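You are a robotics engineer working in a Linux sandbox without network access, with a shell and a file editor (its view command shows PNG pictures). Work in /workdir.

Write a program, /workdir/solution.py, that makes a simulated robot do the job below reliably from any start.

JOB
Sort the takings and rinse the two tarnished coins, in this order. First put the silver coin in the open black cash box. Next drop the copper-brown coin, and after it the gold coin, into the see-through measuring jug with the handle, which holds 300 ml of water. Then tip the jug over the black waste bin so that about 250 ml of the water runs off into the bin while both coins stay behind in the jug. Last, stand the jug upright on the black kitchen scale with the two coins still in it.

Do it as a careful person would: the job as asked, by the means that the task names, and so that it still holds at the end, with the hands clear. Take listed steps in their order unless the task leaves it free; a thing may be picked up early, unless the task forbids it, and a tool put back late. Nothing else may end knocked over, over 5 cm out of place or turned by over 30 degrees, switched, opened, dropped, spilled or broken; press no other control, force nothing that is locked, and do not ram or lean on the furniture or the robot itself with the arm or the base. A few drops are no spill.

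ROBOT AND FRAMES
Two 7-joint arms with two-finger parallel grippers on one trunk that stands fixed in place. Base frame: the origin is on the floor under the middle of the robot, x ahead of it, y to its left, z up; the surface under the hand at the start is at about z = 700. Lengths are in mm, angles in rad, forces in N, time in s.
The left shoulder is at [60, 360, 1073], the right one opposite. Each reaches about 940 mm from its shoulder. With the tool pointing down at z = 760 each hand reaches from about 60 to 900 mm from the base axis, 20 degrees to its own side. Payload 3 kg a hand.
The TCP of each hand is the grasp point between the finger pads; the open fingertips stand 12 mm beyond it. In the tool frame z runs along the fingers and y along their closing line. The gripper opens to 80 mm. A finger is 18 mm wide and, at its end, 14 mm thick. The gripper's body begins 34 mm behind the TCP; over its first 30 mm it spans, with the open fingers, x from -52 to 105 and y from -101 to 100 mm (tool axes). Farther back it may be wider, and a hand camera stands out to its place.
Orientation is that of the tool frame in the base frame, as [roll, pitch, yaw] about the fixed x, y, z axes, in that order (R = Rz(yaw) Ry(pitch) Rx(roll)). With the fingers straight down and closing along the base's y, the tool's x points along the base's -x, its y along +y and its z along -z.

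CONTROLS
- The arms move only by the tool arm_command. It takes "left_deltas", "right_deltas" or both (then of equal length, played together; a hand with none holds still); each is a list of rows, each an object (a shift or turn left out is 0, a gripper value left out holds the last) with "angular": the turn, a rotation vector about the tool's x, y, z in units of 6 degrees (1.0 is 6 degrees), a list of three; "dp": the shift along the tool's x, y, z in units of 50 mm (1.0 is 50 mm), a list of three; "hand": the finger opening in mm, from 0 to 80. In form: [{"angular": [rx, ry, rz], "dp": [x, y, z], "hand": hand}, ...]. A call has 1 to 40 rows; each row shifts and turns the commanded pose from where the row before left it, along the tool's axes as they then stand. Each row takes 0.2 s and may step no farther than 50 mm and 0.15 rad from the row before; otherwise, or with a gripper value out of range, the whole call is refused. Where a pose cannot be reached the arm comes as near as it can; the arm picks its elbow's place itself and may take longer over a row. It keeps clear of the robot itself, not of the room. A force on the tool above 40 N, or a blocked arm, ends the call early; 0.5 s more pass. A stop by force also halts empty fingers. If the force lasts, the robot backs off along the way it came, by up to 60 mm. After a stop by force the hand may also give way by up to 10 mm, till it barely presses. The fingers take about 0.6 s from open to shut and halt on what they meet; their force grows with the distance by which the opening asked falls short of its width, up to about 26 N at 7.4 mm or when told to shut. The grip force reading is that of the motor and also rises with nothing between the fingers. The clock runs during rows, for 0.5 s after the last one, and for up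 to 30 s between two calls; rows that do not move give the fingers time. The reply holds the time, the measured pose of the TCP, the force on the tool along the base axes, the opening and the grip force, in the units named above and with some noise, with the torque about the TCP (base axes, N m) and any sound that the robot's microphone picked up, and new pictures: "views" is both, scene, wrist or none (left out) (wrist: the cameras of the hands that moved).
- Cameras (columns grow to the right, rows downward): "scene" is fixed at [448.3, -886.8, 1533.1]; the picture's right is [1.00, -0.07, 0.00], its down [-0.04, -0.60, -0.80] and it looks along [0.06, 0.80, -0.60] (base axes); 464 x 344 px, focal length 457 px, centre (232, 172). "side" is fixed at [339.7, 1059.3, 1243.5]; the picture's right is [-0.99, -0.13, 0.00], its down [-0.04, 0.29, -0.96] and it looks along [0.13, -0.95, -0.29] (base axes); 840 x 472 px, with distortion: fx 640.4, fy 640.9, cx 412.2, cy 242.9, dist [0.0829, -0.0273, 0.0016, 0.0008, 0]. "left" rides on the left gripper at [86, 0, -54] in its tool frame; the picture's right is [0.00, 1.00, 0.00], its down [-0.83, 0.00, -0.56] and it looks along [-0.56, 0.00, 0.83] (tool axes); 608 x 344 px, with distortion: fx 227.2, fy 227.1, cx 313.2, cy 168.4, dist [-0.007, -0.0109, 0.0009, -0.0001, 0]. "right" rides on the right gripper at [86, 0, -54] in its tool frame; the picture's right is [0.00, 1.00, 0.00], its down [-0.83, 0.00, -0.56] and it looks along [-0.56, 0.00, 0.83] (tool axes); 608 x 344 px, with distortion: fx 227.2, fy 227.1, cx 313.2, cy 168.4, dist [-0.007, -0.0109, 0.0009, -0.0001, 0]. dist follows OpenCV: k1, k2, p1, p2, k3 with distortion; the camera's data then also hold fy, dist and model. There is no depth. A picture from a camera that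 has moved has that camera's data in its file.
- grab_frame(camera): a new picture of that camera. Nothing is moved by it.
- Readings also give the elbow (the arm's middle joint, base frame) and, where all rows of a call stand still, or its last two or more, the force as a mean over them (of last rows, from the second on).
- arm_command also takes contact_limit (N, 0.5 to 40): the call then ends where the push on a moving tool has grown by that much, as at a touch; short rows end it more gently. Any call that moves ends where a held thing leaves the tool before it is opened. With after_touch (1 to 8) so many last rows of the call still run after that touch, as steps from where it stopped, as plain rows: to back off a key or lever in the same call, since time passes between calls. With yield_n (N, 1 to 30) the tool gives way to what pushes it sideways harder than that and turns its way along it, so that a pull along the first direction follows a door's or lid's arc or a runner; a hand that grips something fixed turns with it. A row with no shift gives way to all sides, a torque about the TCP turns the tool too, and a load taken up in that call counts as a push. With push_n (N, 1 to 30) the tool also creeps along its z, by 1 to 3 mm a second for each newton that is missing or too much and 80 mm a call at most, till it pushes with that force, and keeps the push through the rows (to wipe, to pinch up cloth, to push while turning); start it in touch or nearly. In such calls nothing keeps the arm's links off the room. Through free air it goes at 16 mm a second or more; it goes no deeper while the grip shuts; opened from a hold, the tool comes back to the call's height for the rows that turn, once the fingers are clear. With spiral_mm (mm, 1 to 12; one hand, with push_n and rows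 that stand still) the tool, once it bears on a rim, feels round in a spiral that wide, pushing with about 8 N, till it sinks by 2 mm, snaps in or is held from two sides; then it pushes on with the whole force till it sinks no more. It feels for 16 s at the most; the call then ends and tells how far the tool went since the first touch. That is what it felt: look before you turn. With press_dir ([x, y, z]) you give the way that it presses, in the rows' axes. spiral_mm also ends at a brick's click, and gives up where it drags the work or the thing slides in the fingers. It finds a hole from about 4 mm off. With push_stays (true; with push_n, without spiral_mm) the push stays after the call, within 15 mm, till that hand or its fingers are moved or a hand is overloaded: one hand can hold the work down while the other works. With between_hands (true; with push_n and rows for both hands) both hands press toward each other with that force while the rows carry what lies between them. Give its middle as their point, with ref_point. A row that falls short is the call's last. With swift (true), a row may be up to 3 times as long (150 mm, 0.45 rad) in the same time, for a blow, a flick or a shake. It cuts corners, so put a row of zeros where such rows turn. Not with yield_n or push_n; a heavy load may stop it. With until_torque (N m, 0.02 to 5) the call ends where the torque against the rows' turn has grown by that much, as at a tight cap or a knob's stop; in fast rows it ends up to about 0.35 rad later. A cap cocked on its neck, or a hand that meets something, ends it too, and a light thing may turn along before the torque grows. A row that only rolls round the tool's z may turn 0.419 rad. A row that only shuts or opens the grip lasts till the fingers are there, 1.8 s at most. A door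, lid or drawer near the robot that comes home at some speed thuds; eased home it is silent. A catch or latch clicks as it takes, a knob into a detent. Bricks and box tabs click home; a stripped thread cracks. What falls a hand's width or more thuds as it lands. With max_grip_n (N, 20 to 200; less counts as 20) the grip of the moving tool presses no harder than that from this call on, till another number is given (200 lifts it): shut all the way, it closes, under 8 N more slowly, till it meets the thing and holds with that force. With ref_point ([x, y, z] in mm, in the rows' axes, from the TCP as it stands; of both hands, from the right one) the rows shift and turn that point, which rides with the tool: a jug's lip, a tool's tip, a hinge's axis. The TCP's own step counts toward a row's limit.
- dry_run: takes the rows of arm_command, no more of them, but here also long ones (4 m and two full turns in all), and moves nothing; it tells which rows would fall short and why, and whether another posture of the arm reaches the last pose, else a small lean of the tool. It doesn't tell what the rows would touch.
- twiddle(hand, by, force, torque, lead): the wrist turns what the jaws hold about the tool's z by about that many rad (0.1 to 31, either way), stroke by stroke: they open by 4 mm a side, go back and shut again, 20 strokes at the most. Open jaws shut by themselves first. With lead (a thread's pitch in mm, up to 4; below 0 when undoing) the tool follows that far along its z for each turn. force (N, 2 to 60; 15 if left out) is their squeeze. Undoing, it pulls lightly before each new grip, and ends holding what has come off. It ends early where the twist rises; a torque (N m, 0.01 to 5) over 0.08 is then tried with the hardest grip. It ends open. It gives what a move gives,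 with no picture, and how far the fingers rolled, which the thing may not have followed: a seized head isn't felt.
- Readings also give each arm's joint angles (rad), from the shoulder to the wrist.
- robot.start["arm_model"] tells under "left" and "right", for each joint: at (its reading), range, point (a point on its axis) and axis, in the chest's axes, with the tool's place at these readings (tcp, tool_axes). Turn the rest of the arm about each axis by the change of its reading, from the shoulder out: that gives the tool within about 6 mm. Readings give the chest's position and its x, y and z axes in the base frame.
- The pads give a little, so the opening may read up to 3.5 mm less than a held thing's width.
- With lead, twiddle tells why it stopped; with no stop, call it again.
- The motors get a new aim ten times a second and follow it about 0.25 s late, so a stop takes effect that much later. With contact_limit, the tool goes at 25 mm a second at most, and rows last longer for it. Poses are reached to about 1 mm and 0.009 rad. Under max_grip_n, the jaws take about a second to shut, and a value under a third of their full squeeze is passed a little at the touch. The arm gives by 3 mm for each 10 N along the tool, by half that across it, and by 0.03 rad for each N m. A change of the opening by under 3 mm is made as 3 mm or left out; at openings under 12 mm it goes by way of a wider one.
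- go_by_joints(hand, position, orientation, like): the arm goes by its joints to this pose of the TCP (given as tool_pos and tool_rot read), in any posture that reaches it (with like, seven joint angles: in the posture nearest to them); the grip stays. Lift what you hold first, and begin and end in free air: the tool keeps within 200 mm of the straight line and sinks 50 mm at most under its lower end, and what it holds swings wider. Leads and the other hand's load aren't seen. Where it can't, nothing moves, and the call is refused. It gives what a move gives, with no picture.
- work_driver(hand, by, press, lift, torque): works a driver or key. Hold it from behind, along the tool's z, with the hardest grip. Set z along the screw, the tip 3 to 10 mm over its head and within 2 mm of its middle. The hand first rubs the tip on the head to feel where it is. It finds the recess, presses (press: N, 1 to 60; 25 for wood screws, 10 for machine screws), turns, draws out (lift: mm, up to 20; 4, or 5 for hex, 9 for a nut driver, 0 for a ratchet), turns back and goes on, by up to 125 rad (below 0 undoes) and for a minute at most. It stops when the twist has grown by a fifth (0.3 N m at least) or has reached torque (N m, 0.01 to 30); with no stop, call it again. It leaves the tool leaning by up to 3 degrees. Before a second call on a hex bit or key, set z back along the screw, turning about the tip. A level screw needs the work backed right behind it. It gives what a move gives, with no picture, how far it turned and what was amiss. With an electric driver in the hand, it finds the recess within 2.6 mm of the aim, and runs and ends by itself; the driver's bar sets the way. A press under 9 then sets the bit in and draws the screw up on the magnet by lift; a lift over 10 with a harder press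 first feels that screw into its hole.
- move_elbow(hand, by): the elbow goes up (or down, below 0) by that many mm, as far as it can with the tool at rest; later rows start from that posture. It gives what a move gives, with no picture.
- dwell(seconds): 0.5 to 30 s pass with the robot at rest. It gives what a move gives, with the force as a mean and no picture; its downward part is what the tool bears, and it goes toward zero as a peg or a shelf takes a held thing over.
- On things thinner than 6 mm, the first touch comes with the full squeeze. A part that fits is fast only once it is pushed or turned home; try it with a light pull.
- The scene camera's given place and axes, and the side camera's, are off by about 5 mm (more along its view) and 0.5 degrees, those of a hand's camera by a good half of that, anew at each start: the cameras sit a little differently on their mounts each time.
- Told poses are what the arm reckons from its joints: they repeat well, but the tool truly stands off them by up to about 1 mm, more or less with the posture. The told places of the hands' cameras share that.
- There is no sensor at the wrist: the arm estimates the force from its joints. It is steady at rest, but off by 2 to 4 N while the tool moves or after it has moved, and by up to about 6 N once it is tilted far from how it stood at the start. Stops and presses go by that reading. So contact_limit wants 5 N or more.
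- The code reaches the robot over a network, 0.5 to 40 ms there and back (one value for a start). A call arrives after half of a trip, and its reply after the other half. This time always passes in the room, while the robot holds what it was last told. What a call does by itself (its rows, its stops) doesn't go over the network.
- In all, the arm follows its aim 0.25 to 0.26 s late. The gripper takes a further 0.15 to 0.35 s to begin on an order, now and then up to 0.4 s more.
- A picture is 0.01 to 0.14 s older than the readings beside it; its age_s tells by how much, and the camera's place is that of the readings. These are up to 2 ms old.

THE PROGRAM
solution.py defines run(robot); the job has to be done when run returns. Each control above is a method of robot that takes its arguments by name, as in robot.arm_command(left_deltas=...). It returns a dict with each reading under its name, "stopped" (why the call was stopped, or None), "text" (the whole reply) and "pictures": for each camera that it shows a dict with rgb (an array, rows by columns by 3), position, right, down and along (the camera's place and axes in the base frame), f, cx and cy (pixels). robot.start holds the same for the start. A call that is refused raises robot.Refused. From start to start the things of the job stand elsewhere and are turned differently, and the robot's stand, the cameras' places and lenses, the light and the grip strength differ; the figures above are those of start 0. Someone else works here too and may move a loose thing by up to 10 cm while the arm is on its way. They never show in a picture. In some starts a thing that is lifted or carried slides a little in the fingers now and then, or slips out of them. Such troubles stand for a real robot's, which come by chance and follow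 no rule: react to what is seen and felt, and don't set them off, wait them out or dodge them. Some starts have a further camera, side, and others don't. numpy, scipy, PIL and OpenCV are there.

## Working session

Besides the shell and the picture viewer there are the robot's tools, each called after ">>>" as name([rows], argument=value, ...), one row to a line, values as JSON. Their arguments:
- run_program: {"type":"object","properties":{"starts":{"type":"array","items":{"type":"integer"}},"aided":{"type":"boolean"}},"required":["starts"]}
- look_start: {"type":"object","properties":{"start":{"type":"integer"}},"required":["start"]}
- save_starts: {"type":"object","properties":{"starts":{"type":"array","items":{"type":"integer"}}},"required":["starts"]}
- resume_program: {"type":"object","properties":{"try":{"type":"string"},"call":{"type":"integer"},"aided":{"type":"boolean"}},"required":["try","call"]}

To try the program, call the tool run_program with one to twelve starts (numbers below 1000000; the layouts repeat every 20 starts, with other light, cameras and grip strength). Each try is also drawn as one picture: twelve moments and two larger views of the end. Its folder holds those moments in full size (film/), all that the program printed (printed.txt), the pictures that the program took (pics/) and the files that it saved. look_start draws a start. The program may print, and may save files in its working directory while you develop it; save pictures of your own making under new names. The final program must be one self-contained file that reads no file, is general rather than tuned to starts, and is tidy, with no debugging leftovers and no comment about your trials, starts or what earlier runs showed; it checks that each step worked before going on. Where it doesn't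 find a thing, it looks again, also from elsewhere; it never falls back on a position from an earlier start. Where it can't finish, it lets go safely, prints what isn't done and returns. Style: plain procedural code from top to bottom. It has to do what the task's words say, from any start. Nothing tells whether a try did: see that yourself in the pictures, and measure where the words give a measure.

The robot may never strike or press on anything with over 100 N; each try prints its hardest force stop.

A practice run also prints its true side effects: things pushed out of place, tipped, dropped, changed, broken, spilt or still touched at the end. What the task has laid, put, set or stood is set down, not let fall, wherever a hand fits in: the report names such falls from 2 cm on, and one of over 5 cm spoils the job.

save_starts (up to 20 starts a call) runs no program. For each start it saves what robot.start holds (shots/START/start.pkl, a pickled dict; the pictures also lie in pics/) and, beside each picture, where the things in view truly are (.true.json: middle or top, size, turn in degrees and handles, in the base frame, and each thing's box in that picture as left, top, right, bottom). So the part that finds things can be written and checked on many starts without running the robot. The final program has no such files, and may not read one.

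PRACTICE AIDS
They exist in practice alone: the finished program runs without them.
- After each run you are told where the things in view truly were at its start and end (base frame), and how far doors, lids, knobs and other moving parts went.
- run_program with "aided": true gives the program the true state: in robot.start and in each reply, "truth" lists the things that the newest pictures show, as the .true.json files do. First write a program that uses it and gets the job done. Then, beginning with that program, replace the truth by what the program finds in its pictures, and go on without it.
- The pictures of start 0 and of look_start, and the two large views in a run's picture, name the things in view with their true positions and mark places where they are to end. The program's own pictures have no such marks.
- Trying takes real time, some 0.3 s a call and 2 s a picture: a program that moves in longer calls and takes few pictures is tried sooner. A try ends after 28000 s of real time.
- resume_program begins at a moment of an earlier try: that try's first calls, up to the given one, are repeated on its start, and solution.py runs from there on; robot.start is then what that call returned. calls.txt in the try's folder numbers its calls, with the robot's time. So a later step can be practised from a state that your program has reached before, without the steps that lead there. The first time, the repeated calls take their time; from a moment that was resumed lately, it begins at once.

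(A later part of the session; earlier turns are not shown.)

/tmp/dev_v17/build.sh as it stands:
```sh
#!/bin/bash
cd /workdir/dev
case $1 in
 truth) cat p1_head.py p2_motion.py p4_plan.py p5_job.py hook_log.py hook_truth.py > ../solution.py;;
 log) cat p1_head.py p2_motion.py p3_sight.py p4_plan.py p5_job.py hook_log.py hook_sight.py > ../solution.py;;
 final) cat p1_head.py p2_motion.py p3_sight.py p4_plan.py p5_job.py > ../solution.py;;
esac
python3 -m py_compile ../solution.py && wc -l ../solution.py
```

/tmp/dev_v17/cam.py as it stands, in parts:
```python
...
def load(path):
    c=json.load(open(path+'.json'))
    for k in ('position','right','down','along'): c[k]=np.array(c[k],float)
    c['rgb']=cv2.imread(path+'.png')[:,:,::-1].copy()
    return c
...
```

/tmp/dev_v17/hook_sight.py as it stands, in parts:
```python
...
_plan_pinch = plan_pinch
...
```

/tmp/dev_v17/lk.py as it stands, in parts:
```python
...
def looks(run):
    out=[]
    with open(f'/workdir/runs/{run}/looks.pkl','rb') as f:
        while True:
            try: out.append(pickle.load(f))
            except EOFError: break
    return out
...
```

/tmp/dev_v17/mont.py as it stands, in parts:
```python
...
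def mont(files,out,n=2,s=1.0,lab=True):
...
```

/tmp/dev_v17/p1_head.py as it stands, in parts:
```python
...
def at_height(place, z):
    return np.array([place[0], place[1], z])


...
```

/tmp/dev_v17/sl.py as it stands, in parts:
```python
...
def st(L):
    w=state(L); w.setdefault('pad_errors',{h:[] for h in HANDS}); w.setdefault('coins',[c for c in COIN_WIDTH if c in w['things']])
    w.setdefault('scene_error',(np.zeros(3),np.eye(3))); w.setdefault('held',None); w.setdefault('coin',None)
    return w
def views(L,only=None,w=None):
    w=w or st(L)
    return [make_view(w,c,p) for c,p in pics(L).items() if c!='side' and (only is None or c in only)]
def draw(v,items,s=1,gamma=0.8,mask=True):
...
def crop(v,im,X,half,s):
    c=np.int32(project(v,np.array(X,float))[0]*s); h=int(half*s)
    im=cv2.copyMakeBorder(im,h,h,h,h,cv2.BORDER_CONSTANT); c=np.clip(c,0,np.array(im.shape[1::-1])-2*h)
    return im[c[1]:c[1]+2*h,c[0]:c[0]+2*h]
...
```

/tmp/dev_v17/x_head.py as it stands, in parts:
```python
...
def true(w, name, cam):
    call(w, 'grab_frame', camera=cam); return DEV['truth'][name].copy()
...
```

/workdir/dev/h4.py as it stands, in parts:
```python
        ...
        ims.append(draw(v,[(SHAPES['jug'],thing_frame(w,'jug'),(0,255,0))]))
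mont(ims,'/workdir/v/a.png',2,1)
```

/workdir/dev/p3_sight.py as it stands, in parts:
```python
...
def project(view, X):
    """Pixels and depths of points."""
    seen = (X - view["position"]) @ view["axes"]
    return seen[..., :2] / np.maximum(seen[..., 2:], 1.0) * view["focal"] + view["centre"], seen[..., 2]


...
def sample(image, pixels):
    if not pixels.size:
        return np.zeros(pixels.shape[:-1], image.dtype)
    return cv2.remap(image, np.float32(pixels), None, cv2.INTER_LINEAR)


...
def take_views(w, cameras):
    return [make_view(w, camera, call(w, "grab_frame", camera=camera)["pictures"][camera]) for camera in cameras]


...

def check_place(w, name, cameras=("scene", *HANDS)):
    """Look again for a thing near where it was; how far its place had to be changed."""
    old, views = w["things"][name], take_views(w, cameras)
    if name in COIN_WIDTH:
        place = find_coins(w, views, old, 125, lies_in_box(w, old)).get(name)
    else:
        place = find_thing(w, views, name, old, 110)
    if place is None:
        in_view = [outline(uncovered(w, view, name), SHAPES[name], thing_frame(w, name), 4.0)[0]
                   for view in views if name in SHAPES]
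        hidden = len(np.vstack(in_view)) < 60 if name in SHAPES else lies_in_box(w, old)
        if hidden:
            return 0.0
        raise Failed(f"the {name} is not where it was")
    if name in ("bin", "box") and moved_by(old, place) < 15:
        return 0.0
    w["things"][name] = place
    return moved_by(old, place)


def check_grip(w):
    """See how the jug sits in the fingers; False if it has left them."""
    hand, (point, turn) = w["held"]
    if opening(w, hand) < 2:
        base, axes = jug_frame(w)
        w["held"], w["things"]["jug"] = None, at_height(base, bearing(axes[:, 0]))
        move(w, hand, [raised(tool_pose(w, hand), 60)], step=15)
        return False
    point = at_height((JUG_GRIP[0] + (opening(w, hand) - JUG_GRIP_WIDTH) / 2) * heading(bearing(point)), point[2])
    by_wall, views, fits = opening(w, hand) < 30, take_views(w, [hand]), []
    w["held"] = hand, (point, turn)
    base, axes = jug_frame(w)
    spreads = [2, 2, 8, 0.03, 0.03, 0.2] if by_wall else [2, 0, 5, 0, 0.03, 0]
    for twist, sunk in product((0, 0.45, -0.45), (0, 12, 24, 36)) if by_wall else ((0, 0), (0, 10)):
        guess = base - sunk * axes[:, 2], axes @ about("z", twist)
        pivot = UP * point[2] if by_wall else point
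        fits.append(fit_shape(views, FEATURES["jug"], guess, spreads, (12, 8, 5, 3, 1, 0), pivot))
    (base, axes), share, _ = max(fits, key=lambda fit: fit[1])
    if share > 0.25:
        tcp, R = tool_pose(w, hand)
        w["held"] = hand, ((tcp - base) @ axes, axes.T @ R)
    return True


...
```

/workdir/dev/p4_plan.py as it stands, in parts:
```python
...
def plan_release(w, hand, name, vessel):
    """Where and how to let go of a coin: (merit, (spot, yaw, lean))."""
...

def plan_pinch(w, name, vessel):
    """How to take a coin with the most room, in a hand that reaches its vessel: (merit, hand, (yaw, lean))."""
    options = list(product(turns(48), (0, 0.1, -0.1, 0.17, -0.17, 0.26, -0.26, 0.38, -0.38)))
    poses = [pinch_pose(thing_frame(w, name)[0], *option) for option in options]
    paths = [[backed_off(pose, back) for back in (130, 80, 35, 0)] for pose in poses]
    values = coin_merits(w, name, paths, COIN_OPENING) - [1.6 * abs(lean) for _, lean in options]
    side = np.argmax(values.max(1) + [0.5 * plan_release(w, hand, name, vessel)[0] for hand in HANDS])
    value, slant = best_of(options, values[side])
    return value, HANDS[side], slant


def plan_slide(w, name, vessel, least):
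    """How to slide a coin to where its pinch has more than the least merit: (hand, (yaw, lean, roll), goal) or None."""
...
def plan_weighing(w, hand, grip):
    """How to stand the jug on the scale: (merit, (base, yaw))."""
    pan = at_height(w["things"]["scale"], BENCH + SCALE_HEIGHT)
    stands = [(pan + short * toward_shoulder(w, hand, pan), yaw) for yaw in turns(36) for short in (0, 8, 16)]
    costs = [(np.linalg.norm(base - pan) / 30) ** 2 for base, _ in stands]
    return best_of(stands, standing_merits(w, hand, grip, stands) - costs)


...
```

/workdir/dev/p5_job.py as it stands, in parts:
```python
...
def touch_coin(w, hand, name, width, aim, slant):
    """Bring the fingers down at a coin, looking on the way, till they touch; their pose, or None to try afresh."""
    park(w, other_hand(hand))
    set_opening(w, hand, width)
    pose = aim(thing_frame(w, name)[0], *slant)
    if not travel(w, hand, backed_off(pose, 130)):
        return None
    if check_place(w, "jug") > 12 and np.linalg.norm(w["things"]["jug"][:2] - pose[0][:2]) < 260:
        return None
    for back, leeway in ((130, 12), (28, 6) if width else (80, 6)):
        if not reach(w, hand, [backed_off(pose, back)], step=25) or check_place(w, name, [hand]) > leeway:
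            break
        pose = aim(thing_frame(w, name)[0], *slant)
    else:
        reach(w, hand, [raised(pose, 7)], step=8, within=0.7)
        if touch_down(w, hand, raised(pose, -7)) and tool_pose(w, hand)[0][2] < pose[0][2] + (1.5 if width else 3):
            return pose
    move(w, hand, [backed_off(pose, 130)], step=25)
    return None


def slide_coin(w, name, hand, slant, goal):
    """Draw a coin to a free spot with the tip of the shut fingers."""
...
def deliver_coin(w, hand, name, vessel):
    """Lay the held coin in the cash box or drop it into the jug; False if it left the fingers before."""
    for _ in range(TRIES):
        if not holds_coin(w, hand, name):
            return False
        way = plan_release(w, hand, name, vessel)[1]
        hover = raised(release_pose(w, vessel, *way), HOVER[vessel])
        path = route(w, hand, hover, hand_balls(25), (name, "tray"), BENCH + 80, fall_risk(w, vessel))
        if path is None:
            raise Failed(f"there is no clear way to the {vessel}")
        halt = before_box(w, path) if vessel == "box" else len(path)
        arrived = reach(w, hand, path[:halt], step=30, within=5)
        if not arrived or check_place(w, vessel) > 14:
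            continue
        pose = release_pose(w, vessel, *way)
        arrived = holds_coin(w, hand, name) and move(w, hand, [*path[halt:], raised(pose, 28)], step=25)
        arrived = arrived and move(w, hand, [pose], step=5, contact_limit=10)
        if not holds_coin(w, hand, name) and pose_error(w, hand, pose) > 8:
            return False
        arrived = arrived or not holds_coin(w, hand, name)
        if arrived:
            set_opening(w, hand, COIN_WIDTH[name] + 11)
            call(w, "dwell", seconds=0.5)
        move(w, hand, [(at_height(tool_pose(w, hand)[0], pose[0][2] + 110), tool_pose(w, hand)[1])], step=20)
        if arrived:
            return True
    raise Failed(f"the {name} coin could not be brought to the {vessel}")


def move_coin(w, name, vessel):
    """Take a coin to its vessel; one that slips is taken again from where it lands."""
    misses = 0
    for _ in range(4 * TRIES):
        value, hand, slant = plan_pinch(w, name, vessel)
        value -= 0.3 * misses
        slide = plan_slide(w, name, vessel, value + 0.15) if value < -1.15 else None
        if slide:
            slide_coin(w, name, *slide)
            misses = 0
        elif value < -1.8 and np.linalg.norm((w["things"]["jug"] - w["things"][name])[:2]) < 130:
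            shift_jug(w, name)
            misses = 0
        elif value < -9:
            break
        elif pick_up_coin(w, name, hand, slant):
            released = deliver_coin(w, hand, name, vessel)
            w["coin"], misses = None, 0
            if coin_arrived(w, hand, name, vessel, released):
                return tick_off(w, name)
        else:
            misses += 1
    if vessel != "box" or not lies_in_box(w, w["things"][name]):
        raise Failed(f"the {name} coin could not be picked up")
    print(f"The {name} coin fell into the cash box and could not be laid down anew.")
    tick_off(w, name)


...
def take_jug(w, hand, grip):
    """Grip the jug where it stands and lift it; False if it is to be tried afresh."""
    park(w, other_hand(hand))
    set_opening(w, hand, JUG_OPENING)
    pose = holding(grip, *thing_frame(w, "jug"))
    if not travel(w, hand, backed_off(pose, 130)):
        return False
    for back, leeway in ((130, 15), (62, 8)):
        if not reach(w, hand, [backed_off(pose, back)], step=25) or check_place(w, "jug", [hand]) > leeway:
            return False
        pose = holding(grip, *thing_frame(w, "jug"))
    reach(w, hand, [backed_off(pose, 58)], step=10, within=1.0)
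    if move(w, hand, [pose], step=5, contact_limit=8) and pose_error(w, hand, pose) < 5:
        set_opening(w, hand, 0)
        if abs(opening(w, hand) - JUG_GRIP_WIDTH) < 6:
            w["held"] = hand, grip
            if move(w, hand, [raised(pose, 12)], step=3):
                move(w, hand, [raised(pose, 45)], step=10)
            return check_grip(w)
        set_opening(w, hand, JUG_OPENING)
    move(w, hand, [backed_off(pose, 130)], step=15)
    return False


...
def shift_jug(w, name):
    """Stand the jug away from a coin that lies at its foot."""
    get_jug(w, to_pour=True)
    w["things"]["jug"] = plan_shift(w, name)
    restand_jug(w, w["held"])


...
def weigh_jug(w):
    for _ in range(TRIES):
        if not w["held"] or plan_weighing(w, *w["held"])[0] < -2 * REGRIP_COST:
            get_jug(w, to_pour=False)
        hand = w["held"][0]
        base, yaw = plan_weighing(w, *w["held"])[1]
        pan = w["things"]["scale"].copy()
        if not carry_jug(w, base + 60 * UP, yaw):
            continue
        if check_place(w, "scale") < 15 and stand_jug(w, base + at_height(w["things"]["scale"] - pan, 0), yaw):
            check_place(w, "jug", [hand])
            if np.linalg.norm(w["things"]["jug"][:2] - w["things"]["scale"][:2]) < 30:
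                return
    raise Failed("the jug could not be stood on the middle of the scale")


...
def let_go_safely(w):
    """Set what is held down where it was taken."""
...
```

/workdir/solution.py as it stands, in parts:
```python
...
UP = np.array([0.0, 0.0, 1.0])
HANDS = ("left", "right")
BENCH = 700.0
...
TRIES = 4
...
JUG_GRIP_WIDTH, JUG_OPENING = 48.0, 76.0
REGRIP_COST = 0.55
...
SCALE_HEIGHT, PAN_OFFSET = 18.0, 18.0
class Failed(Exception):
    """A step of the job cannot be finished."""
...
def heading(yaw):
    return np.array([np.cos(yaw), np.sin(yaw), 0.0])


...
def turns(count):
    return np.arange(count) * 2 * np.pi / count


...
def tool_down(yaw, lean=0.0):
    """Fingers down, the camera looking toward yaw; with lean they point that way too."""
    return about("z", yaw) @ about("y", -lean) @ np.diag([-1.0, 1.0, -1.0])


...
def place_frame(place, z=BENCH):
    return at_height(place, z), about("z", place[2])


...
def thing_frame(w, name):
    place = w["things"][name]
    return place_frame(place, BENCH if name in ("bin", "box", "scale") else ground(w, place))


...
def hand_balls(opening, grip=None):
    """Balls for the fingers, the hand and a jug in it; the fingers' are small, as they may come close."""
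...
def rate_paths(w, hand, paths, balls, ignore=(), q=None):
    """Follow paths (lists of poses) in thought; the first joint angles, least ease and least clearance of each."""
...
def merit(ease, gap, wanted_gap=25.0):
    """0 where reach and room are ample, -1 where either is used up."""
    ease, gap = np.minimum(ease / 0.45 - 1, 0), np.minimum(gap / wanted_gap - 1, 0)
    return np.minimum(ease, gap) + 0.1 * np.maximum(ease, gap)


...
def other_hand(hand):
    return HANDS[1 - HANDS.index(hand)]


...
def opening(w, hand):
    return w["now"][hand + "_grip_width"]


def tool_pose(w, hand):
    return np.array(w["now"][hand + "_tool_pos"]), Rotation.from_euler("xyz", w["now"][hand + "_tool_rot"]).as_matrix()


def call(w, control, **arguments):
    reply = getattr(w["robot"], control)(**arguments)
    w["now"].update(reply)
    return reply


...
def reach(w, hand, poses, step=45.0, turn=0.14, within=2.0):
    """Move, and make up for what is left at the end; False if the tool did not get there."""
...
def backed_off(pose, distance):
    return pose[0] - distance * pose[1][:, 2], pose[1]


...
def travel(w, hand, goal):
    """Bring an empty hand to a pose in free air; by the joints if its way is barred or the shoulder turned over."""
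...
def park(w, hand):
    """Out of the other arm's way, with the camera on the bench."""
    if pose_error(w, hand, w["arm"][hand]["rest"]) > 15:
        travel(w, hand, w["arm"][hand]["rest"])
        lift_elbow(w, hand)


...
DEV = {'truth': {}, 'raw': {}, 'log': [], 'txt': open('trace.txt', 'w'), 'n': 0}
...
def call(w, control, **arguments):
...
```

View /workdir/runs/020_start84/film.png

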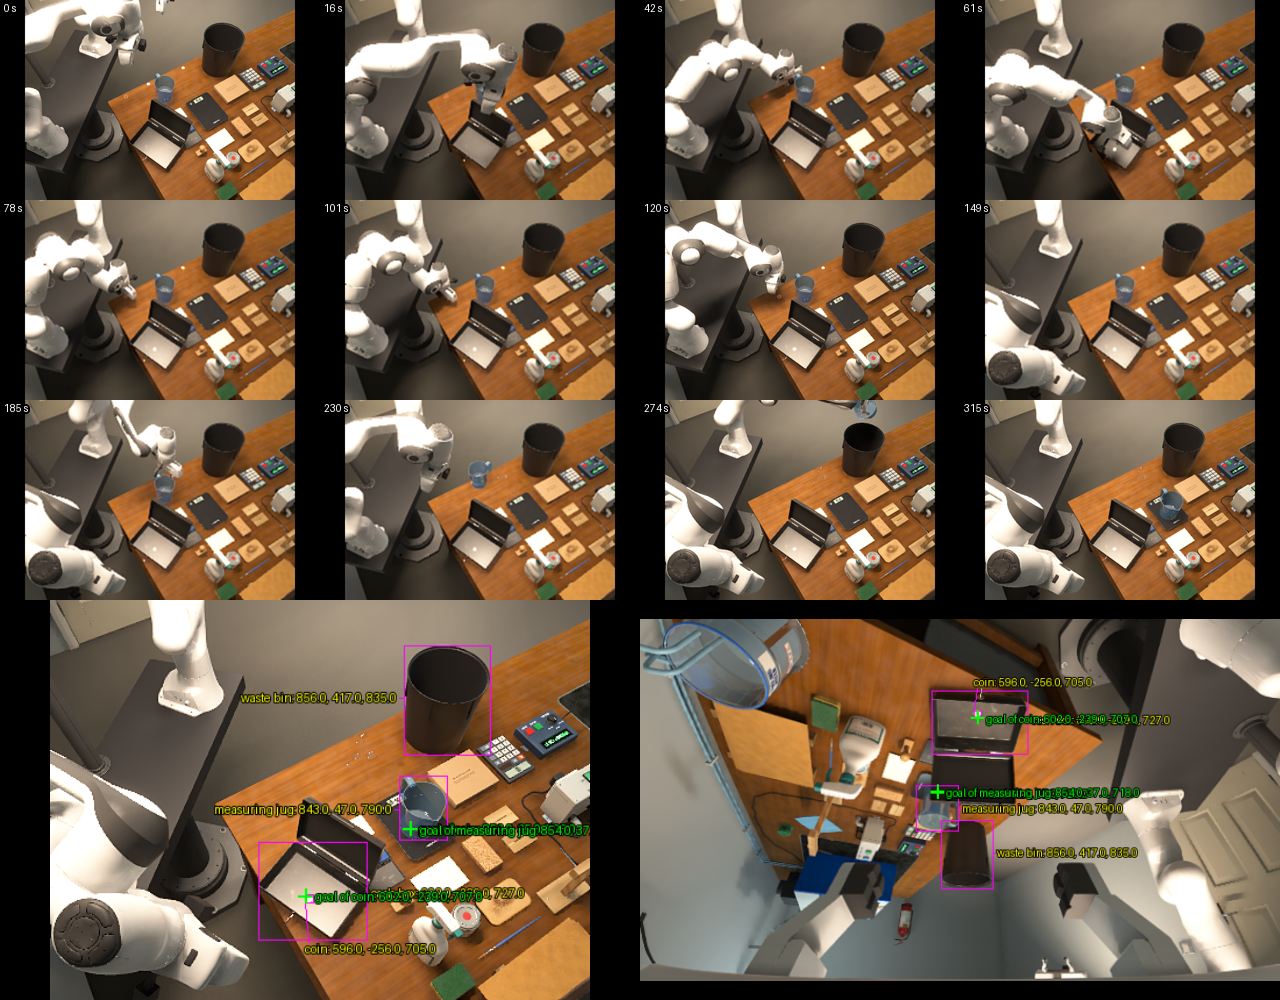

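```bash
cd /workdir; ls shots | head -50 | tr '\n' ' '; echo; python3 - <<'EOF'
import json,glob
for f in sorted(glob.glob('/workdir/shots/*/pics/*scene.true.json'))[:3]:
    d=json.load(open(f)); th=d['things'] if isinstance(d,dict) else d
    print(f,[k for k in d] if isinstance(d,dict) else '')
    for t in th:
        if 'jug' in t['name'] or 'water' in t['name']: print(t)
EOF
ls runs/020_start84 runs/020_start84/film; tail -5 runs/020_start84/calls.txt | cut -c1-200; cat runs/020_start84/printed.txt
```

```text
0 1 10 11 12 13 14 15 16 17 18 19 2 3 4 5 6 7 8 9 
/workdir/shots/0/pics/000_scene.true.json ['time_s', 'things']
{'name': 'measuring jug', 'centre': [520.0, -50.0, 772.0], 'size': [173.0, 120.0, 145.0], 'yaw': 130.0, 'tilt': 0, 'foot_top_z': [700.0, 845.0], 'handles': [[468.0, 12.0, 780.0]], 'box': [210, 180, 267, 254]}
/workdir/shots/1/pics/000_scene.true.json ['time_s', 'things']
{'name': 'measuring jug', 'centre': [522.0, -9.0, 772.0], 'size': [173.0, 120.0, 145.0], 'yaw': 48.0, 'tilt': 0, 'foot_top_z': [700.0, 845.0], 'handles': [[576.0, 51.0, 780.0]], 'box': [245, 179, 304, 239]}
/workdir/shots/10/pics/000_scene.true.json ['time_s', 'things']
{'name': 'measuring jug', 'centre': [520.0, -65.0, 772.0], 'size': [173.0, 120.0, 145.0], 'yaw': -90.0, 'tilt': 0, 'foot_top_z': [700.0, 845.0], 'handles': [[520.0, -145.0, 780.0]], 'box': [207, 164, 245, 214]}
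runs/020_start84:
calls.txt
film
film.png
looks.pkl
pics
printed.txt
solution.py
trace.txt

runs/020_start84/film:
00_0s.png
01_16s.png
02_42s.png
03_61s.png
04_78s.png
05_101s.png
06_120s.png
07_149s.png
08_185s.png
09_230s.png
10_274s.png
11_315s.png
189 306.6 s arm_command
190 307.5 s arm_command
191 310.4 s arm_command
192 310.4 s grab_frame
193 315.1 s arm_command
Done: the silver coin into the cash box
Done: the copper coin into the jug
Done: the gold coin into the jug
Held up: the jug slipped out of the fingers.
Done: pouring the water off
Done: the jug onto the scale
```

```bash
cd /workdir; ls runs | tr '\n' ' '; echo; ls /workdir; for d in runs/00[1-8]*; do echo $d $(wc -l < $d/calls.txt) $(head -c 200 $d/printed.txt | tr '\n' '|'); done; cat dev/mont.py dev/lk.py
```

```text
002_start0 003_start0 004_start0 005_start0 006_start1 006_start14 006_start16 006_start20 006_start6 006_start8 007_start0 008_start0 009_start1 009_start10 009_start13 009_start2 009_start3 009_start4 010_start22 010_start25 010_start26 010_start27 010_start29 010_start31 010_start32 010_start36 011_start40 011_start42 011_start44 011_start50 012_start50 013_start50 014_start50 015_start50 016_start44 017_start61 017_start63 017_start65 017_start67 017_start68 017_start69 017_start71 017_start72 018_start67 019_start73 019_start74 019_start75 019_start76 019_start77 019_start78 019_start79 019_start80 020_start77 020_start78 020_start82 020_start84 020_start86 020_start90 
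__pycache__
dev
pics
runs
shots
solution.py
start0
v
runs/002_start0 19 dict_keys(['stopped', 'text', 'time_s', 'left_tool_pos', 'left_tool_rot', 'left_ft_force', 'left_moment', 'left_grip_width', 'left_grasp_force', 'left_joint angles', 'left_elbow', 'right_tool_pos', 'r
runs/003_start0 7 == top r72| left t 2.0 p [482.7, -6.3, 969.7] rot [3.138, -0.005, 2.265] F [1.2, 0.0, 2.4] M [0.02, 0.01, 0.09] w 50.0 gf 0.0 q [0.419, 0.166, 0.302, 2.143, -0.07, 0.845, -0.112] stop None| left t 3.9
runs/004_start0 39 == 0 [-0.76604444 -0.64278761 0. ]| left t 2.4 p [478.8, -1.2, 895.9] rot [-3.141, 0.002, -2.444] F [0.8, 0.5, 2.0] M [-0.11, -0.03, -0.01] w 76.0 gf 0.0 q [0.494, 0.279, 0.216, 2.208, -0.098,
runs/005_start0 125 left t 2.3 p [478.7, -0.5, 895.3] rot [3.137, 0.0, -2.439] F [1.0, 1.1, 2.4] M [-0.14, -0.05, 0.01] w 76.0 gf 0.0 q [0.496, 0.281, 0.215, 2.206, -0.098, 0.67, 1.484] stop None| left t 4.0 p [479.1, -
runs/006_start1 16 right t 2.2 p [349.2, -500.1, 1199.6] rot [3.138, 0.002, -3.14] F [0.3, 0.6, 0.3] M [-0.03, 0.15, -0.13] w 80.1 gf 0.0 q [-0.047, -0.796, -0.281, 2.412, -0.195, 1.504, -0.236] stop None|[3.7817225e-1
runs/006_start14 16 right t 2.5 p [350.7, -499.4, 1200.5] rot [3.141, 0.0, -3.141] F [0.9, -1.2, -2.5] M [0.15, 0.03, -0.09] w 79.9 gf 0.0 q [-0.106, -0.778, -0.237, 2.409, -0.166, 1.499, -0.264] stop None|[2.39452723e-
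runs/006_start16 18 right t 2.6 p [349.5, -499.5, 1200.1] rot [3.138, 0.001, -3.141] F [3.3, 1.6, 1.1] M [-0.17, 0.49, -0.13] w 79.9 gf 0.0 q [-0.009, -0.803, -0.305, 2.41, -0.215, 1.513, -0.211] stop None|[5.08907866e-
runs/006_start20 16 right t 2.0 p [349.5, -500.0, 1200.4] rot [3.138, 0.002, 3.142] F [-0.1, -0.5, 0.3] M [0.24, 0.08, -0.08] w 80.0 gf 0.0 q [-0.079, -0.787, -0.26, 2.41, -0.178, 1.501, -0.251] stop None|[9.84789888e-1
runs/006_start6 18 right t 2.2 p [349.8, -500.4, 1198.9] rot [3.138, 0.004, 3.141] F [1.0, 0.6, 0.1] M [-0.08, 0.12, 0.12] w 80.0 gf 0.0 q [-0.103, -0.784, -0.244, 2.416, -0.168, 1.494, -0.265] stop None|[4.3437059e-12
runs/006_start8 16 right t 2.0 p [349.7, -500.0, 1199.4] rot [3.138, 0.002, -3.138] F [-2.3, 1.6, 0.1] M [-0.03, -0.11, -0.01] w 80.0 gf 0.1 q [-0.087, -0.787, -0.253, 2.414, -0.175, 1.499, -0.26] stop None|[8.86533298
runs/007_start0 179 0 0 dz 0.2 -0.5 19.9 19.9 coin-tcp [ 0. 0. -11.] 0|0 7 dz 0.2 0.1 19.9 19.9 coin-tcp [ 4. 5. -12.] 1|0 -7 dz 0.1 -0.6 19.9 19.9 coin-tcp [ -6. -6. -11.] 0|10 0 dz 0.1 -0.6 19.9 19.9 coin-tcp [
runs/008_start0 149 Done: finding the things|Done: the silver coin into the cash box|Done: the copper coin into the jug|Done: the gold coin into the jug|Done: pouring the water off|Stopped, as there is no clear way for t
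import sys,cv2,numpy as np
def mont(files,out,n=2,s=1.0,lab=True):
    ims=[cv2.imread(f) if isinstance(f,str) else f for f in files]
    ims=[cv2.resize(i,None,fx=s,fy=s,interpolation=cv2.INTER_CUBIC if s>1 else cv2.INTER_AREA) for i in ims]
    H=max(i.shape[0] for i in ims);W=max(i.shape[1] for i in ims);o=[]
    for f,i in zip(files,ims):
        a=np.zeros((H,W,3),np.uint8);a[:i.shape[0],:i.shape[1]]=i
        if lab and isinstance(f,str): cv2.putText(a,f.split('/')[-1][:-4],(4,14),0,0.5,(0,255,255),1)
        o.append(a)
    while len(o)%n:o.append(np.zeros_like(o[0]))
    cv2.imwrite(out,np.vstack([np.hstack(o[j:j+n]) for j in range(0,len(o),n)]))
if __name__=='__main__':
    mont(sys.argv[4:],sys.argv[1],int(sys.argv[2]),float(sys.argv[3]))
import pickle,cv2,numpy as np,glob,sys
def looks(run):
    out=[]
    with open(f'/workdir/runs/{run}/looks.pkl','rb') as f:
        while True:
            try: out.append(pickle.load(f))
            except EOFError: break
    return out
def pics(L):
    return {c:dict(p,rgb=cv2.imdecode(p['rgb'],1)) for c,p in L['pictures'].items()}
def state(L):
    import copy
    w=copy.deepcopy(L['state']); w['now']=dict(L['now']); w['robot']=None; return w
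```

```bash
cd /workdir/dev; cp -r /workdir/dev /tmp/dev_v20; python3 - <<'EOF'
import re
def sub(f,a,b):
    s=open(f).read(); assert s.count(a)==1,(f,a,s.count(a)); open(f,'w').write(s.replace(a,b))
sub('p5_job.py','''    for back, leeway in ((130, 12), (28, 6) if width else (80, 6)):
        if not reach(w, hand, [backed_off(pose, back)], step=25) or check_place(w, name, [hand]) > leeway:
            break
''','''    for back, leeway in ((130, 12), (28, 6) if width else (80, 6)):
        if not reach(w, hand, [backed_off(pose, back)], step=25) or check_place(w, name, [hand], back < 130) > leeway:
            break
''')
sub('p5_job.py','pose[0][2] + (1.5 if width else 3):','pose[0][2] + 3.5:')
sub('p5_job.py','''        if not reach(w, hand, [backed_off(pose, back)], step=25) or check_place(w, "jug", [hand]) > leeway:
            return False
''','''        if not reach(w, hand, [backed_off(pose, back)], step=25) or check_place(w, "jug", [hand], back < 130) > leeway:
            return False
''')
sub('p3_sight.py','''def check_place(w, name, cameras=("scene", *HANDS)):
    """Look again for a thing near where it was; how far its place had to be changed."""''','''def check_place(w, name, cameras=("scene", *HANDS), close_up=False):
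    """Look again for a thing near where it was; how far its place had to be changed (inf: gone from a close-up)."""''')
sub('p3_sight.py','''            return 0.0
        raise Failed(f"the {name} is not where it was")''','''            return 0.0
        if close_up:
            return np.inf
        raise Failed(f"the {name} is not where it was")''')
sub('p3_sight.py','''    hand, (point, turn) = w["held"]
    if opening(w, hand) < 2:''','''    hand, (point, turn) = w["held"]
    if opening(w, hand) < JUG_GRIP_WIDTH - 6:
        call(w, "dwell", seconds=1)
    if opening(w, hand) < 2:''')
sub('p5_job.py','plan_weighing(w, *w["held"])[0] < -2 * REGRIP_COST:','plan_weighing(w, *w["held"])[0] < -0.9:')
sub('p5_job.py','''    misses = 0
    for _ in range(4 * TRIES):
        value, hand, slant = plan_pinch(w, name, vessel)
        value -= 0.3 * misses
        slide = plan_slide(w, name, vessel, value + 0.15) if value < -1.15 else None
        if slide:
            slide_coin(w, name, *slide)
            misses = 0
        elif value < -1.8 and np.linalg.norm((w["things"]["jug"] - w["things"][name])[:2]) < 130:
            shift_jug(w, name)
            misses = 0
''','''    misses = []
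    for _ in range(4 * TRIES):
        value, hand, slant = plan_pinch(w, name, vessel, misses)
        slide = plan_slide(w, name, vessel, value + 0.15) if value < -1.15 else None
        if slide:
            slide_coin(w, name, *slide)
            misses = []
        elif value < -1.8 and np.linalg.norm((w["things"]["jug"] - w["things"][name])[:2]) < 130:
            shift_jug(w, name)
            misses = []
''')
sub('p5_job.py','w["coin"], misses = None, 0','w["coin"], misses = None, []')
sub('p5_job.py','misses += 1','misses.append((hand, slant[0]))')
sub('p4_plan.py','''def plan_pinch(w, name, vessel):
    """How to take a coin with the most room, in a hand that reaches its vessel: (merit, hand, (yaw, lean))."""''','''def plan_pinch(w, name, vessel, misses):
    """How to take a coin with the most room, in a hand that reaches its vessel: (merit, hand, (yaw, lean)).

    Each miss, a (hand, yaw), lowers the merit of all ways, and most of those like it.
    """''')
sub('p4_plan.py','''    side = np.argmax(values.max(1) + [0.5 * plan_release(w, hand, name, vessel)[0] for hand in HANDS])
''','''    for hand, missed_yaw in misses:
        values -= 0.2
        values[HANDS.index(hand)] -= [0.05 * (1 + np.cos(yaw - missed_yaw)) for yaw, _ in options]
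    side = np.argmax(values.max(1) + [0.5 * plan_release(w, hand, name, vessel)[0] for hand in HANDS])
''')
sub('p5_job.py','''    for _ in range(TRIES):
        try:
            let_go_safely(w)
            survey(w)
            while steps:
                _, step, arguments = steps[0]
                step(w, *arguments)
                print("Done:", steps.pop(0)[0])
            break
        except (Failed, robot.Refused) as reason:
            print(f"Held up: {reason}.")
''','''    failures = 0
    while steps and failures < TRIES:
        try:
            let_go_safely(w)
            survey(w)
            while steps:
                _, step, arguments = steps[0]
                step(w, *arguments)
                print("Done:", steps.pop(0)[0])
                failures = 0
        except (Failed, robot.Refused) as reason:
            print(f"Held up: {reason}.")
            failures += 1
''')
sub('hook_sight.py','''def plan_pinch(w, name, vessel):
    r = _plan_pinch(w, name, vessel);''','''def plan_pinch(w, name, vessel, misses):
    r = _plan_pinch(w, name, vessel, misses);''')
EOF
./build.sh log; cat >> ../solution.py <<'EOF'

_survey = survey
def peek(w):
    hand = min(HANDS, key=lambda h: np.linalg.norm(w['arm'][h]['shoulder'][:2] - w['things']['jug'][:2]))
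    park(w, other_hand(hand))
    for k in range(2):
        target = thing_frame(w, 'jug')[0] + 30 * UP
        opts = [(yaw, d) for yaw in turns(12) for d in (230,)]
        poses = [(target + 150 * UP - d * heading(yaw), tool_down(yaw, 0.4)) for yaw, d in opts]
        _, ease, gap = rate_paths(w, hand, [[p] for p in poses], hand_balls(80))
        i = np.argsort(-merit(ease, gap, 45))[2 * k]
        travel(w, hand, poses[i]); take_views(w, [hand])
def read_scale(w):
    origin, axes = place_frame(w['things']['scale'], BENCH + SCALE_HEIGHT)
    target = origin + axes @ [0, -103, 0]
    hand = min(HANDS, key=lambda h: np.linalg.norm(tool_pose(w, h)[0] - target))
    yaw = w['things']['scale'][2] + np.pi / 2
    opts = [(yaw + y, h, s) for y in turns(12) for h in (130, 200, 260) for s in (0.0, 0.3)]
    poses = [(target + h * (UP - s * heading(y)) - 30 * axes[:, 1], tool_down(y)) for y, h, s in opts]
    _, ease, gap = rate_paths(w, hand, [[p] for p in poses], hand_balls(80))
    i = np.argmax(merit(ease, gap, 30) - [h / 500 - 0.2 * np.cos(y - yaw) for y, h, s in opts])
    travel(w, hand, poses[i]); take_views(w, [hand])
def survey(w):
    if not DEV.get('began'):
        DEV['began'] = 1
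        steps = inspect.stack(0)[1].frame.f_locals['steps']
        steps[:] = [('peek', peek, ()), steps[4], ('read', read_scale, ())]
    _survey(w)
EOF
python3 -m py_compile ../solution.py
```

```text
1552 ../solution.py
```

>>> run_program(starts=[1,2,3,22,42,44], aided=true)

```text
start 1: the program ran to its end; ended at 80 s after 47 calls; force stops 0; side effects: none; picture: runs/021_start1/film.png
truly, at the start (base frame, mm): coin middle [401.0, 26.0, 701.0], turned -22.0 degrees; cash box middle [540.0, -311.0, 726.0], turned -35.0 degrees; coin middle [322.0, -39.0, 701.0], turned -135.0 degrees; measuring jug middle [522.0, -9.0, 772.0], turned 48.0 degrees; coin middle [605.0, 244.0, 701.0], turned -135.0 degrees; waste bin middle [820.0, 311.0, 835.0], turned -135.0 degrees; kitchen scale pan top [819.0, -69.0, 718.0], turned -135.0 degrees; cash box lid middle [616.0, -205.0, 834.0], turned to 105.0 degrees (shut 0.0, open 105.0)
truly, at the end (base frame, mm): coin middle [401.0, 26.0, 701.0], turned -22.0 degrees; cash box middle [540.0, -311.0, 726.0], turned -35.0 degrees; coin middle [322.0, -39.0, 701.0], turned -135.0 degrees; measuring jug middle [805.0, -79.0, 790.0], turned -160.0 degrees; coin middle [605.0, 244.0, 701.0], turned -135.0 degrees; waste bin middle [820.0, 311.0, 835.0], turned -135.0 degrees; kitchen scale pan top [819.0, -69.0, 718.0], turned -135.0 degrees
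truly, parts that move: cash box lid turns from 0 (shut) to 105 (open) degrees: 105 at the start, 105 to 105 on the way, 105 at the end; glass cleaner trigger turns from 0 (shut) to 20 (open) degrees: -0 at the start, -0 to -0 on the way, -0 at the end; cash box key turns from 0 (shut) to 90 (open) degrees: 0 at the start, 0 to 0 on the way, 0 at the end; kitchen scale tare button slides from 0 (shut) to 2 (open) mm: -0 at the start, -0 to -0 on the way, -0 at the end; mailer lid turns from 0 (shut) to 125 (open) degrees: -0 at the start, -0 to -0 on the way, -0 at the end
Done: peek
Done: the jug onto the scale
Done: read

start 2: the program ran to its end; ended at 103 s after 61 calls; force stops 0; side effects: none; picture: runs/021_start2/film.png
truly, at the start (base frame, mm): coin middle [449.0, 88.0, 701.0], turned -135.0 degrees; cash box middle [595.0, -269.0, 726.0], turned 144.0 degrees; coin middle [420.0, 54.0, 701.0], turned 37.0 degrees; measuring jug middle [561.0, 37.0, 772.0], turned -35.0 degrees; coin middle [656.0, 313.0, 701.0], turned -118.0 degrees; waste bin middle [891.0, 382.0, 835.0], turned -135.0 degrees; kitchen scale pan top [890.0, 1.0, 718.0], turned -135.0 degrees
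truly, at the end (base frame, mm): coin middle [448.0, 90.0, 701.0], turned -137.0 degrees; cash box middle [595.0, -269.0, 726.0], turned 144.0 degrees; coin middle [420.0, 54.0, 701.0], turned 37.0 degrees; measuring jug middle [865.0, -7.0, 790.0], turned -165.0 degrees; coin middle [656.0, 313.0, 701.0], turned -118.0 degrees; waste bin middle [891.0, 382.0, 835.0], turned -135.0 degrees; kitchen scale pan top [890.0, 1.0, 718.0], turned -135.0 degrees
truly, parts that move: cash box lid turns from 0 (shut) to 105 (open) degrees: 105 at the start, 105 to 105 on the way, 105 at the end; cash box key turns from 0 (shut) to 90 (open) degrees: 0 at the start, 0 to 0 on the way, 0 at the end; kitchen scale tare button slides from 0 (shut) to 2 (open) mm: -0 at the start, -0 to -0 on the way, -0 at the end; mailer lid turns from 0 (shut) to 125 (open) degrees: -0 at the start, -0 to -0 on the way, -0 at the end; plus key slides from 0 (shut) to 2 (open) mm: -0 at the start, -0 to -0 on the way, -0 at the end; equals key slides from 0 (shut) to 2 (open) mm: -0 at the start, -0 to -0 on the way, -0 at the end
Done: peek
Done: the jug onto the scale
Done: read

start 3: the program ran to its end; ended at 73 s after 45 calls; force stops 0; side effects: none; picture: runs/021_start3/film.png
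truly, at the start (base frame, mm): coin middle [461.0, 153.0, 701.0], turned -164.0 degrees; cash box middle [570.0, -250.0, 726.0], turned -46.0 degrees; coin middle [392.0, 81.0, 701.0], turned 65.0 degrees; measuring jug middle [594.0, 115.0, 772.0], turned 46.0 degrees; coin middle [640.0, 350.0, 701.0], turned -135.0 degrees; waste bin middle [856.0, 417.0, 835.0], turned -135.0 degrees; kitchen scale pan top [854.0, 37.0, 718.0], turned -135.0 degrees; cash box lid middle [663.0, -160.0, 834.0], turned to 105.0 degrees (shut 0.0, open 105.0)
truly, at the end (base frame, mm): coin middle [461.0, 153.0, 701.0], turned -164.0 degrees; cash box middle [570.0, -250.0, 726.0], turned -46.0 degrees; coin middle [392.0, 81.0, 701.0], turned 65.0 degrees; measuring jug middle [842.0, 45.0, 790.0], turned 139.0 degrees; coin middle [640.0, 350.0, 701.0], turned -135.0 degrees; waste bin middle [856.0, 417.0, 835.0], turned -135.0 degrees; kitchen scale pan top [854.0, 37.0, 718.0], turned -135.0 degrees
truly, parts that move: cash box lid turns from 0 (shut) to 105 (open) degrees: 105 at the start, 105 to 105 on the way, 105 at the end; glass cleaner trigger turns from 0 (shut) to 20 (open) degrees: -0 at the start, -0 to -0 on the way, -0 at the end; kitchen scale tare button slides from 0 (shut) to 2 (open) mm: -0 at the start, -0 to -0 on the way, -0 at the end; mailer lid turns from 0 (shut) to 125 (open) degrees: -0 at the start, -0 to -0 on the way, -0 at the end
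Done: peek
Done: the jug onto the scale
Done: read

start 22: the program ran to its end; ended at 82 s after 46 calls; force stops 0; side effects: none; picture: runs/021_start22/film.png
truly, at the start (base frame, mm): coin middle [449.0, 88.0, 701.0], turned -135.0 degrees; cash box middle [595.0, -269.0, 726.0], turned 144.0 degrees; coin middle [420.0, 54.0, 701.0], turned 37.0 degrees; measuring jug middle [561.0, 37.0, 772.0], turned -35.0 degrees; coin middle [656.0, 313.0, 701.0], turned -118.0 degrees; waste bin middle [891.0, 382.0, 835.0], turned -135.0 degrees; kitchen scale pan top [890.0, 1.0, 718.0], turned -135.0 degrees; cash box lid middle [518.0, -373.0, 834.0], turned to 105.0 degrees (shut 0.0, open 105.0)
truly, at the end (base frame, mm): coin middle [449.0, 88.0, 701.0], turned -135.0 degrees; cash box middle [595.0, -269.0, 726.0], turned 144.0 degrees; coin middle [420.0, 54.0, 701.0], turned 37.0 degrees; measuring jug middle [866.0, -6.0, 790.0], turned -160.0 degrees; coin middle [656.0, 313.0, 701.0], turned -118.0 degrees; waste bin middle [891.0, 382.0, 835.0], turned -135.0 degrees; kitchen scale pan top [890.0, 1.0, 718.0], turned -135.0 degrees
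truly, parts that move: cash box lid turns from 0 (shut) to 105 (open) degrees: 105 at the start, 105 to 105 on the way, 105 at the end; cash box key turns from 0 (shut) to 90 (open) degrees: 0 at the start, 0 to 0 on the way, 0 at the end; kitchen scale tare button slides from 0 (shut) to 2 (open) mm: -0 at the start, -0 to -0 on the way, -0 at the end; mailer lid turns from 0 (shut) to 125 (open) degrees: -0 at the start, -0 to -0 on the way, -0 at the end; plus key slides from 0 (shut) to 2 (open) mm: -0 at the start, -0 to -0 on the way, -0 at the end; equals key slides from 0 (shut) to 2 (open) mm: -0 at the start, -0 to -0 on the way, -0 at the end; minus key slides from 0 (shut) to 2 (open) mm: -0 at the start, -0 to -0 on the way, -0 at the end
Done: peek
Done: the jug onto the scale
Done: read

start 42: the program ran to its end; ended at 79 s after 44 calls; force stops 0; side effects: none; picture: runs/021_start42/film.png
truly, at the start (base frame, mm): coin middle [449.0, 88.0, 701.0], turned -135.0 degrees; cash box middle [595.0, -269.0, 726.0], turned 144.0 degrees; coin middle [420.0, 54.0, 701.0], turned 37.0 degrees; measuring jug middle [561.0, 37.0, 772.0], turned -35.0 degrees; coin middle [656.0, 313.0, 701.0], turned -118.0 degrees; waste bin middle [891.0, 382.0, 835.0], turned -135.0 degrees; kitchen scale pan top [890.0, 2.0, 718.0], turned -135.0 degrees
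truly, at the end (base frame, mm): coin middle [449.0, 88.0, 701.0], turned -135.0 degrees; cash box middle [595.0, -269.0, 726.0], turned 144.0 degrees; coin middle [420.0, 54.0, 701.0], turned 37.0 degrees; measuring jug middle [871.0, 15.0, 790.0], turned 158.0 degrees; coin middle [656.0, 313.0, 701.0], turned -118.0 degrees; waste bin middle [891.0, 382.0, 835.0], turned -135.0 degrees
truly, parts that move: cash box lid turns from 0 (shut) to 105 (open) degrees: 105 at the start, 105 to 105 on the way, 105 at the end; cash box key turns from 0 (shut) to 90 (open) degrees: 0 at the start, 0 to 0 on the way, 0 at the end; kitchen scale tare button slides from 0 (shut) to 2 (open) mm: -0 at the start, -0 to -0 on the way, -0 at the end; mailer lid turns from 0 (shut) to 125 (open) degrees: -0 at the start, -0 to -0 on the way, -0 at the end; plus key slides from 0 (shut) to 2 (open) mm: -0 at the start, -0 to -0 on the way, -0 at the end; equals key slides from 0 (shut) to 2 (open) mm: -0 at the start, -0 to -0 on the way, -0 at the end
Done: peek
Done: the jug onto the scale
Done: read

start 44: the program ran to its end; ended at 73 s after 44 calls; force stops 0; side effects: none; picture: runs/021_start44/film.png
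truly, at the start (base frame, mm): coin middle [447.0, 167.0, 701.0], turned -174.0 degrees; cash box middle [603.0, -239.0, 726.0], turned -23.0 degrees; coin middle [334.0, 40.0, 701.0], turned 114.0 degrees; measuring jug middle [560.0, 107.0, 772.0], turned 134.0 degrees; coin middle [640.0, 350.0, 701.0], turned -135.0 degrees; waste bin middle [856.0, 417.0, 835.0], turned -135.0 degrees; kitchen scale pan top [854.0, 37.0, 718.0], turned -135.0 degrees; cash box lid middle [653.0, -119.0, 834.0], turned to 105.0 degrees (shut 0.0, open 105.0)
truly, at the end (base frame, mm): coin middle [447.0, 167.0, 701.0], turned -174.0 degrees; cash box middle [603.0, -239.0, 726.0], turned -23.0 degrees; coin middle [334.0, 40.0, 701.0], turned 114.0 degrees; measuring jug middle [848.0, 52.0, 790.0], turned 130.0 degrees; coin middle [640.0, 350.0, 701.0], turned -135.0 degrees; waste bin middle [856.0, 417.0, 835.0], turned -135.0 degrees; kitchen scale pan top [854.0, 37.0, 718.0], turned -135.0 degrees
truly, parts that move: cash box lid turns from 0 (shut) to 105 (open) degrees: 105 at the start, 105 to 105 on the way, 105 at the end; glass cleaner trigger turns from 0 (shut) to 20 (open) degrees: -0 at the start, -0 to -0 on the way, -0 at the end; kitchen scale tare button slides from 0 (shut) to 2 (open) mm: -0 at the start, -0 to -0 on the way, -0 at the end; mailer lid turns from 0 (shut) to 125 (open) degrees: -0 at the start, -0 to -0 on the way, -0 at the end; cupboard door turns from 0 (shut) to 110 (open) degrees: 0 at the start, 0 to 0 on the way, 0 at the end
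Done: peek
Done: the jug onto the scale
Done: read
```

```bash
cd /workdir/dev; cat > i2.py <<'EOF'
from sl import *
def display(L,s=3):
    w=st(L); v=views(L,w=w)[0]
    origin,axes=place_frame(L['truth']['scale'],BENCH+SCALE_HEIGHT)
    xs,ys=np.meshgrid(np.arange(-50,50,1/s),np.arange(-80,-130,-1/s))
    X=origin+np.stack([xs,ys,0*xs],-1)@axes.T
    return np.uint8(np.clip(sample(v['rgb'],project(v,X)[0])[:,:,::-1],0,255))
ims=[];js=[]
for r in sorted(glob.glob('/workdir/runs/021_*')):
    r=r.split('/')[-1]; Ls=looks(r)
    im=display([L for L in Ls if L['tag']=='read_scale'][0]).copy(); cv2.putText(im,r,(2,12),0,0.45,(0,255,255),1); ims.append(im)
    L=[L for L in Ls if L['tag']=='peek'][0]; v=views(L)[0]
    js.append(crop(v,draw(v,[],2.5,mask=False),at_height(L['truth']['jug'],760),60,2.5))
mont(ims+js,'/workdir/v/a.png',3)
EOF
python3 i2.py
```

```text
(no output)
```

View /workdir/v/a.png

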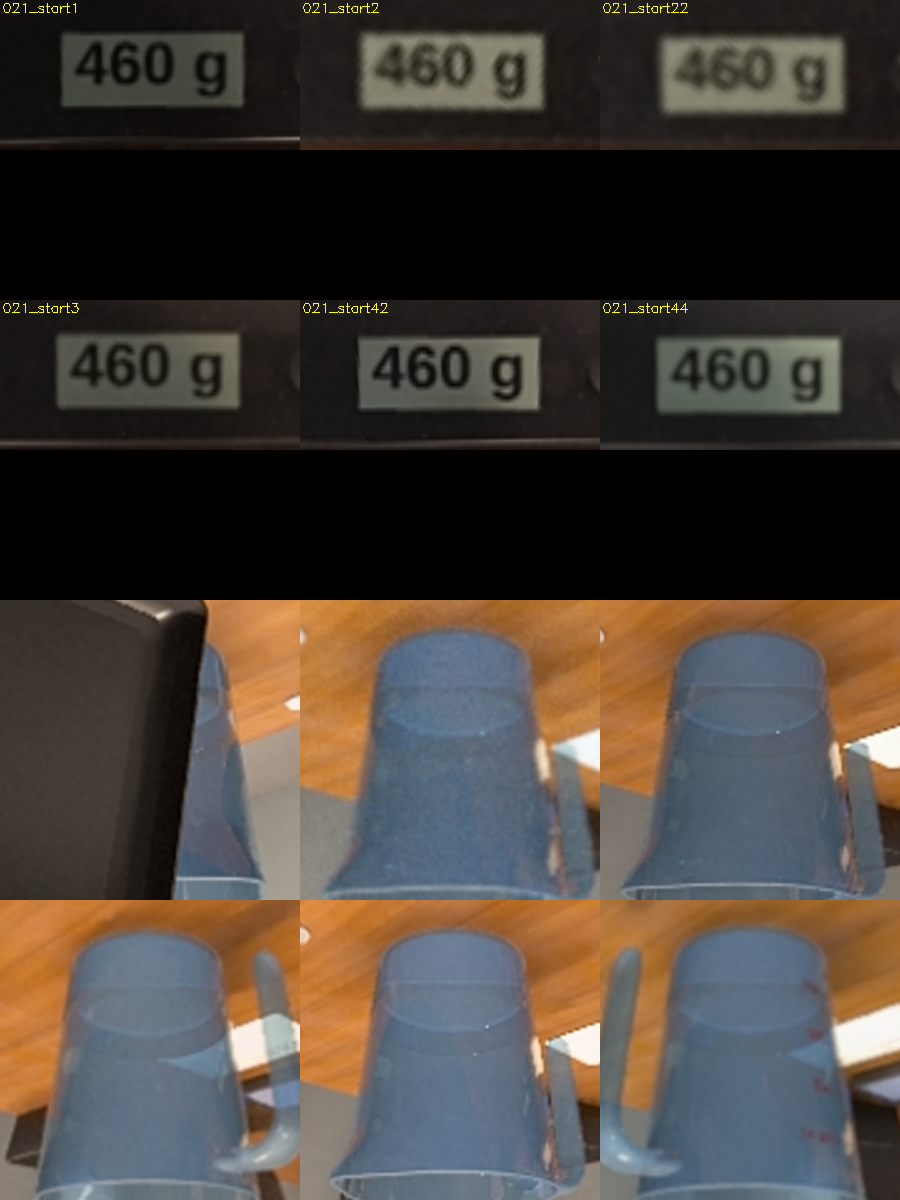

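```bash
cd /workdir/dev; cat > i3.py <<'EOF'
from sl import *
def display(L,s=2):
    w=st(L); v=views(L,w=w)[0]
    origin,axes=place_frame(L['truth']['scale'],BENCH+SCALE_HEIGHT)
    xs,ys=np.meshgrid(np.arange(-45,45,1/s),np.arange(-80,-125,-1/s))
    X=origin+np.stack([xs,ys,0*xs],-1)@axes.T
    im=sample(v['rgb'],project(v,X)[0])[:,:,::-1]
    return np.uint8(np.clip(im*200/(np.percentile(im,95)+1),0,255))
ims=[]
for r in sorted(glob.glob('/workdir/runs/0[12]*/looks.pkl')):
    r=r.split('/')[-2]
    if r<'017' or r>'021': continue
    L=looks(r)[-1]
    if L['name']!='jug': continue
    im=display(L).copy(); cv2.putText(im,r,(2,10),0,0.4,(0,255,255),1); ims.append(im)
mont(ims,'/workdir/v/a.png',6)
EOF
python3 i3.py; ls ../runs/020_start84/pics | tail -4
```

```text
215_right.json
215_right.png
221_left.json
221_left.png
```

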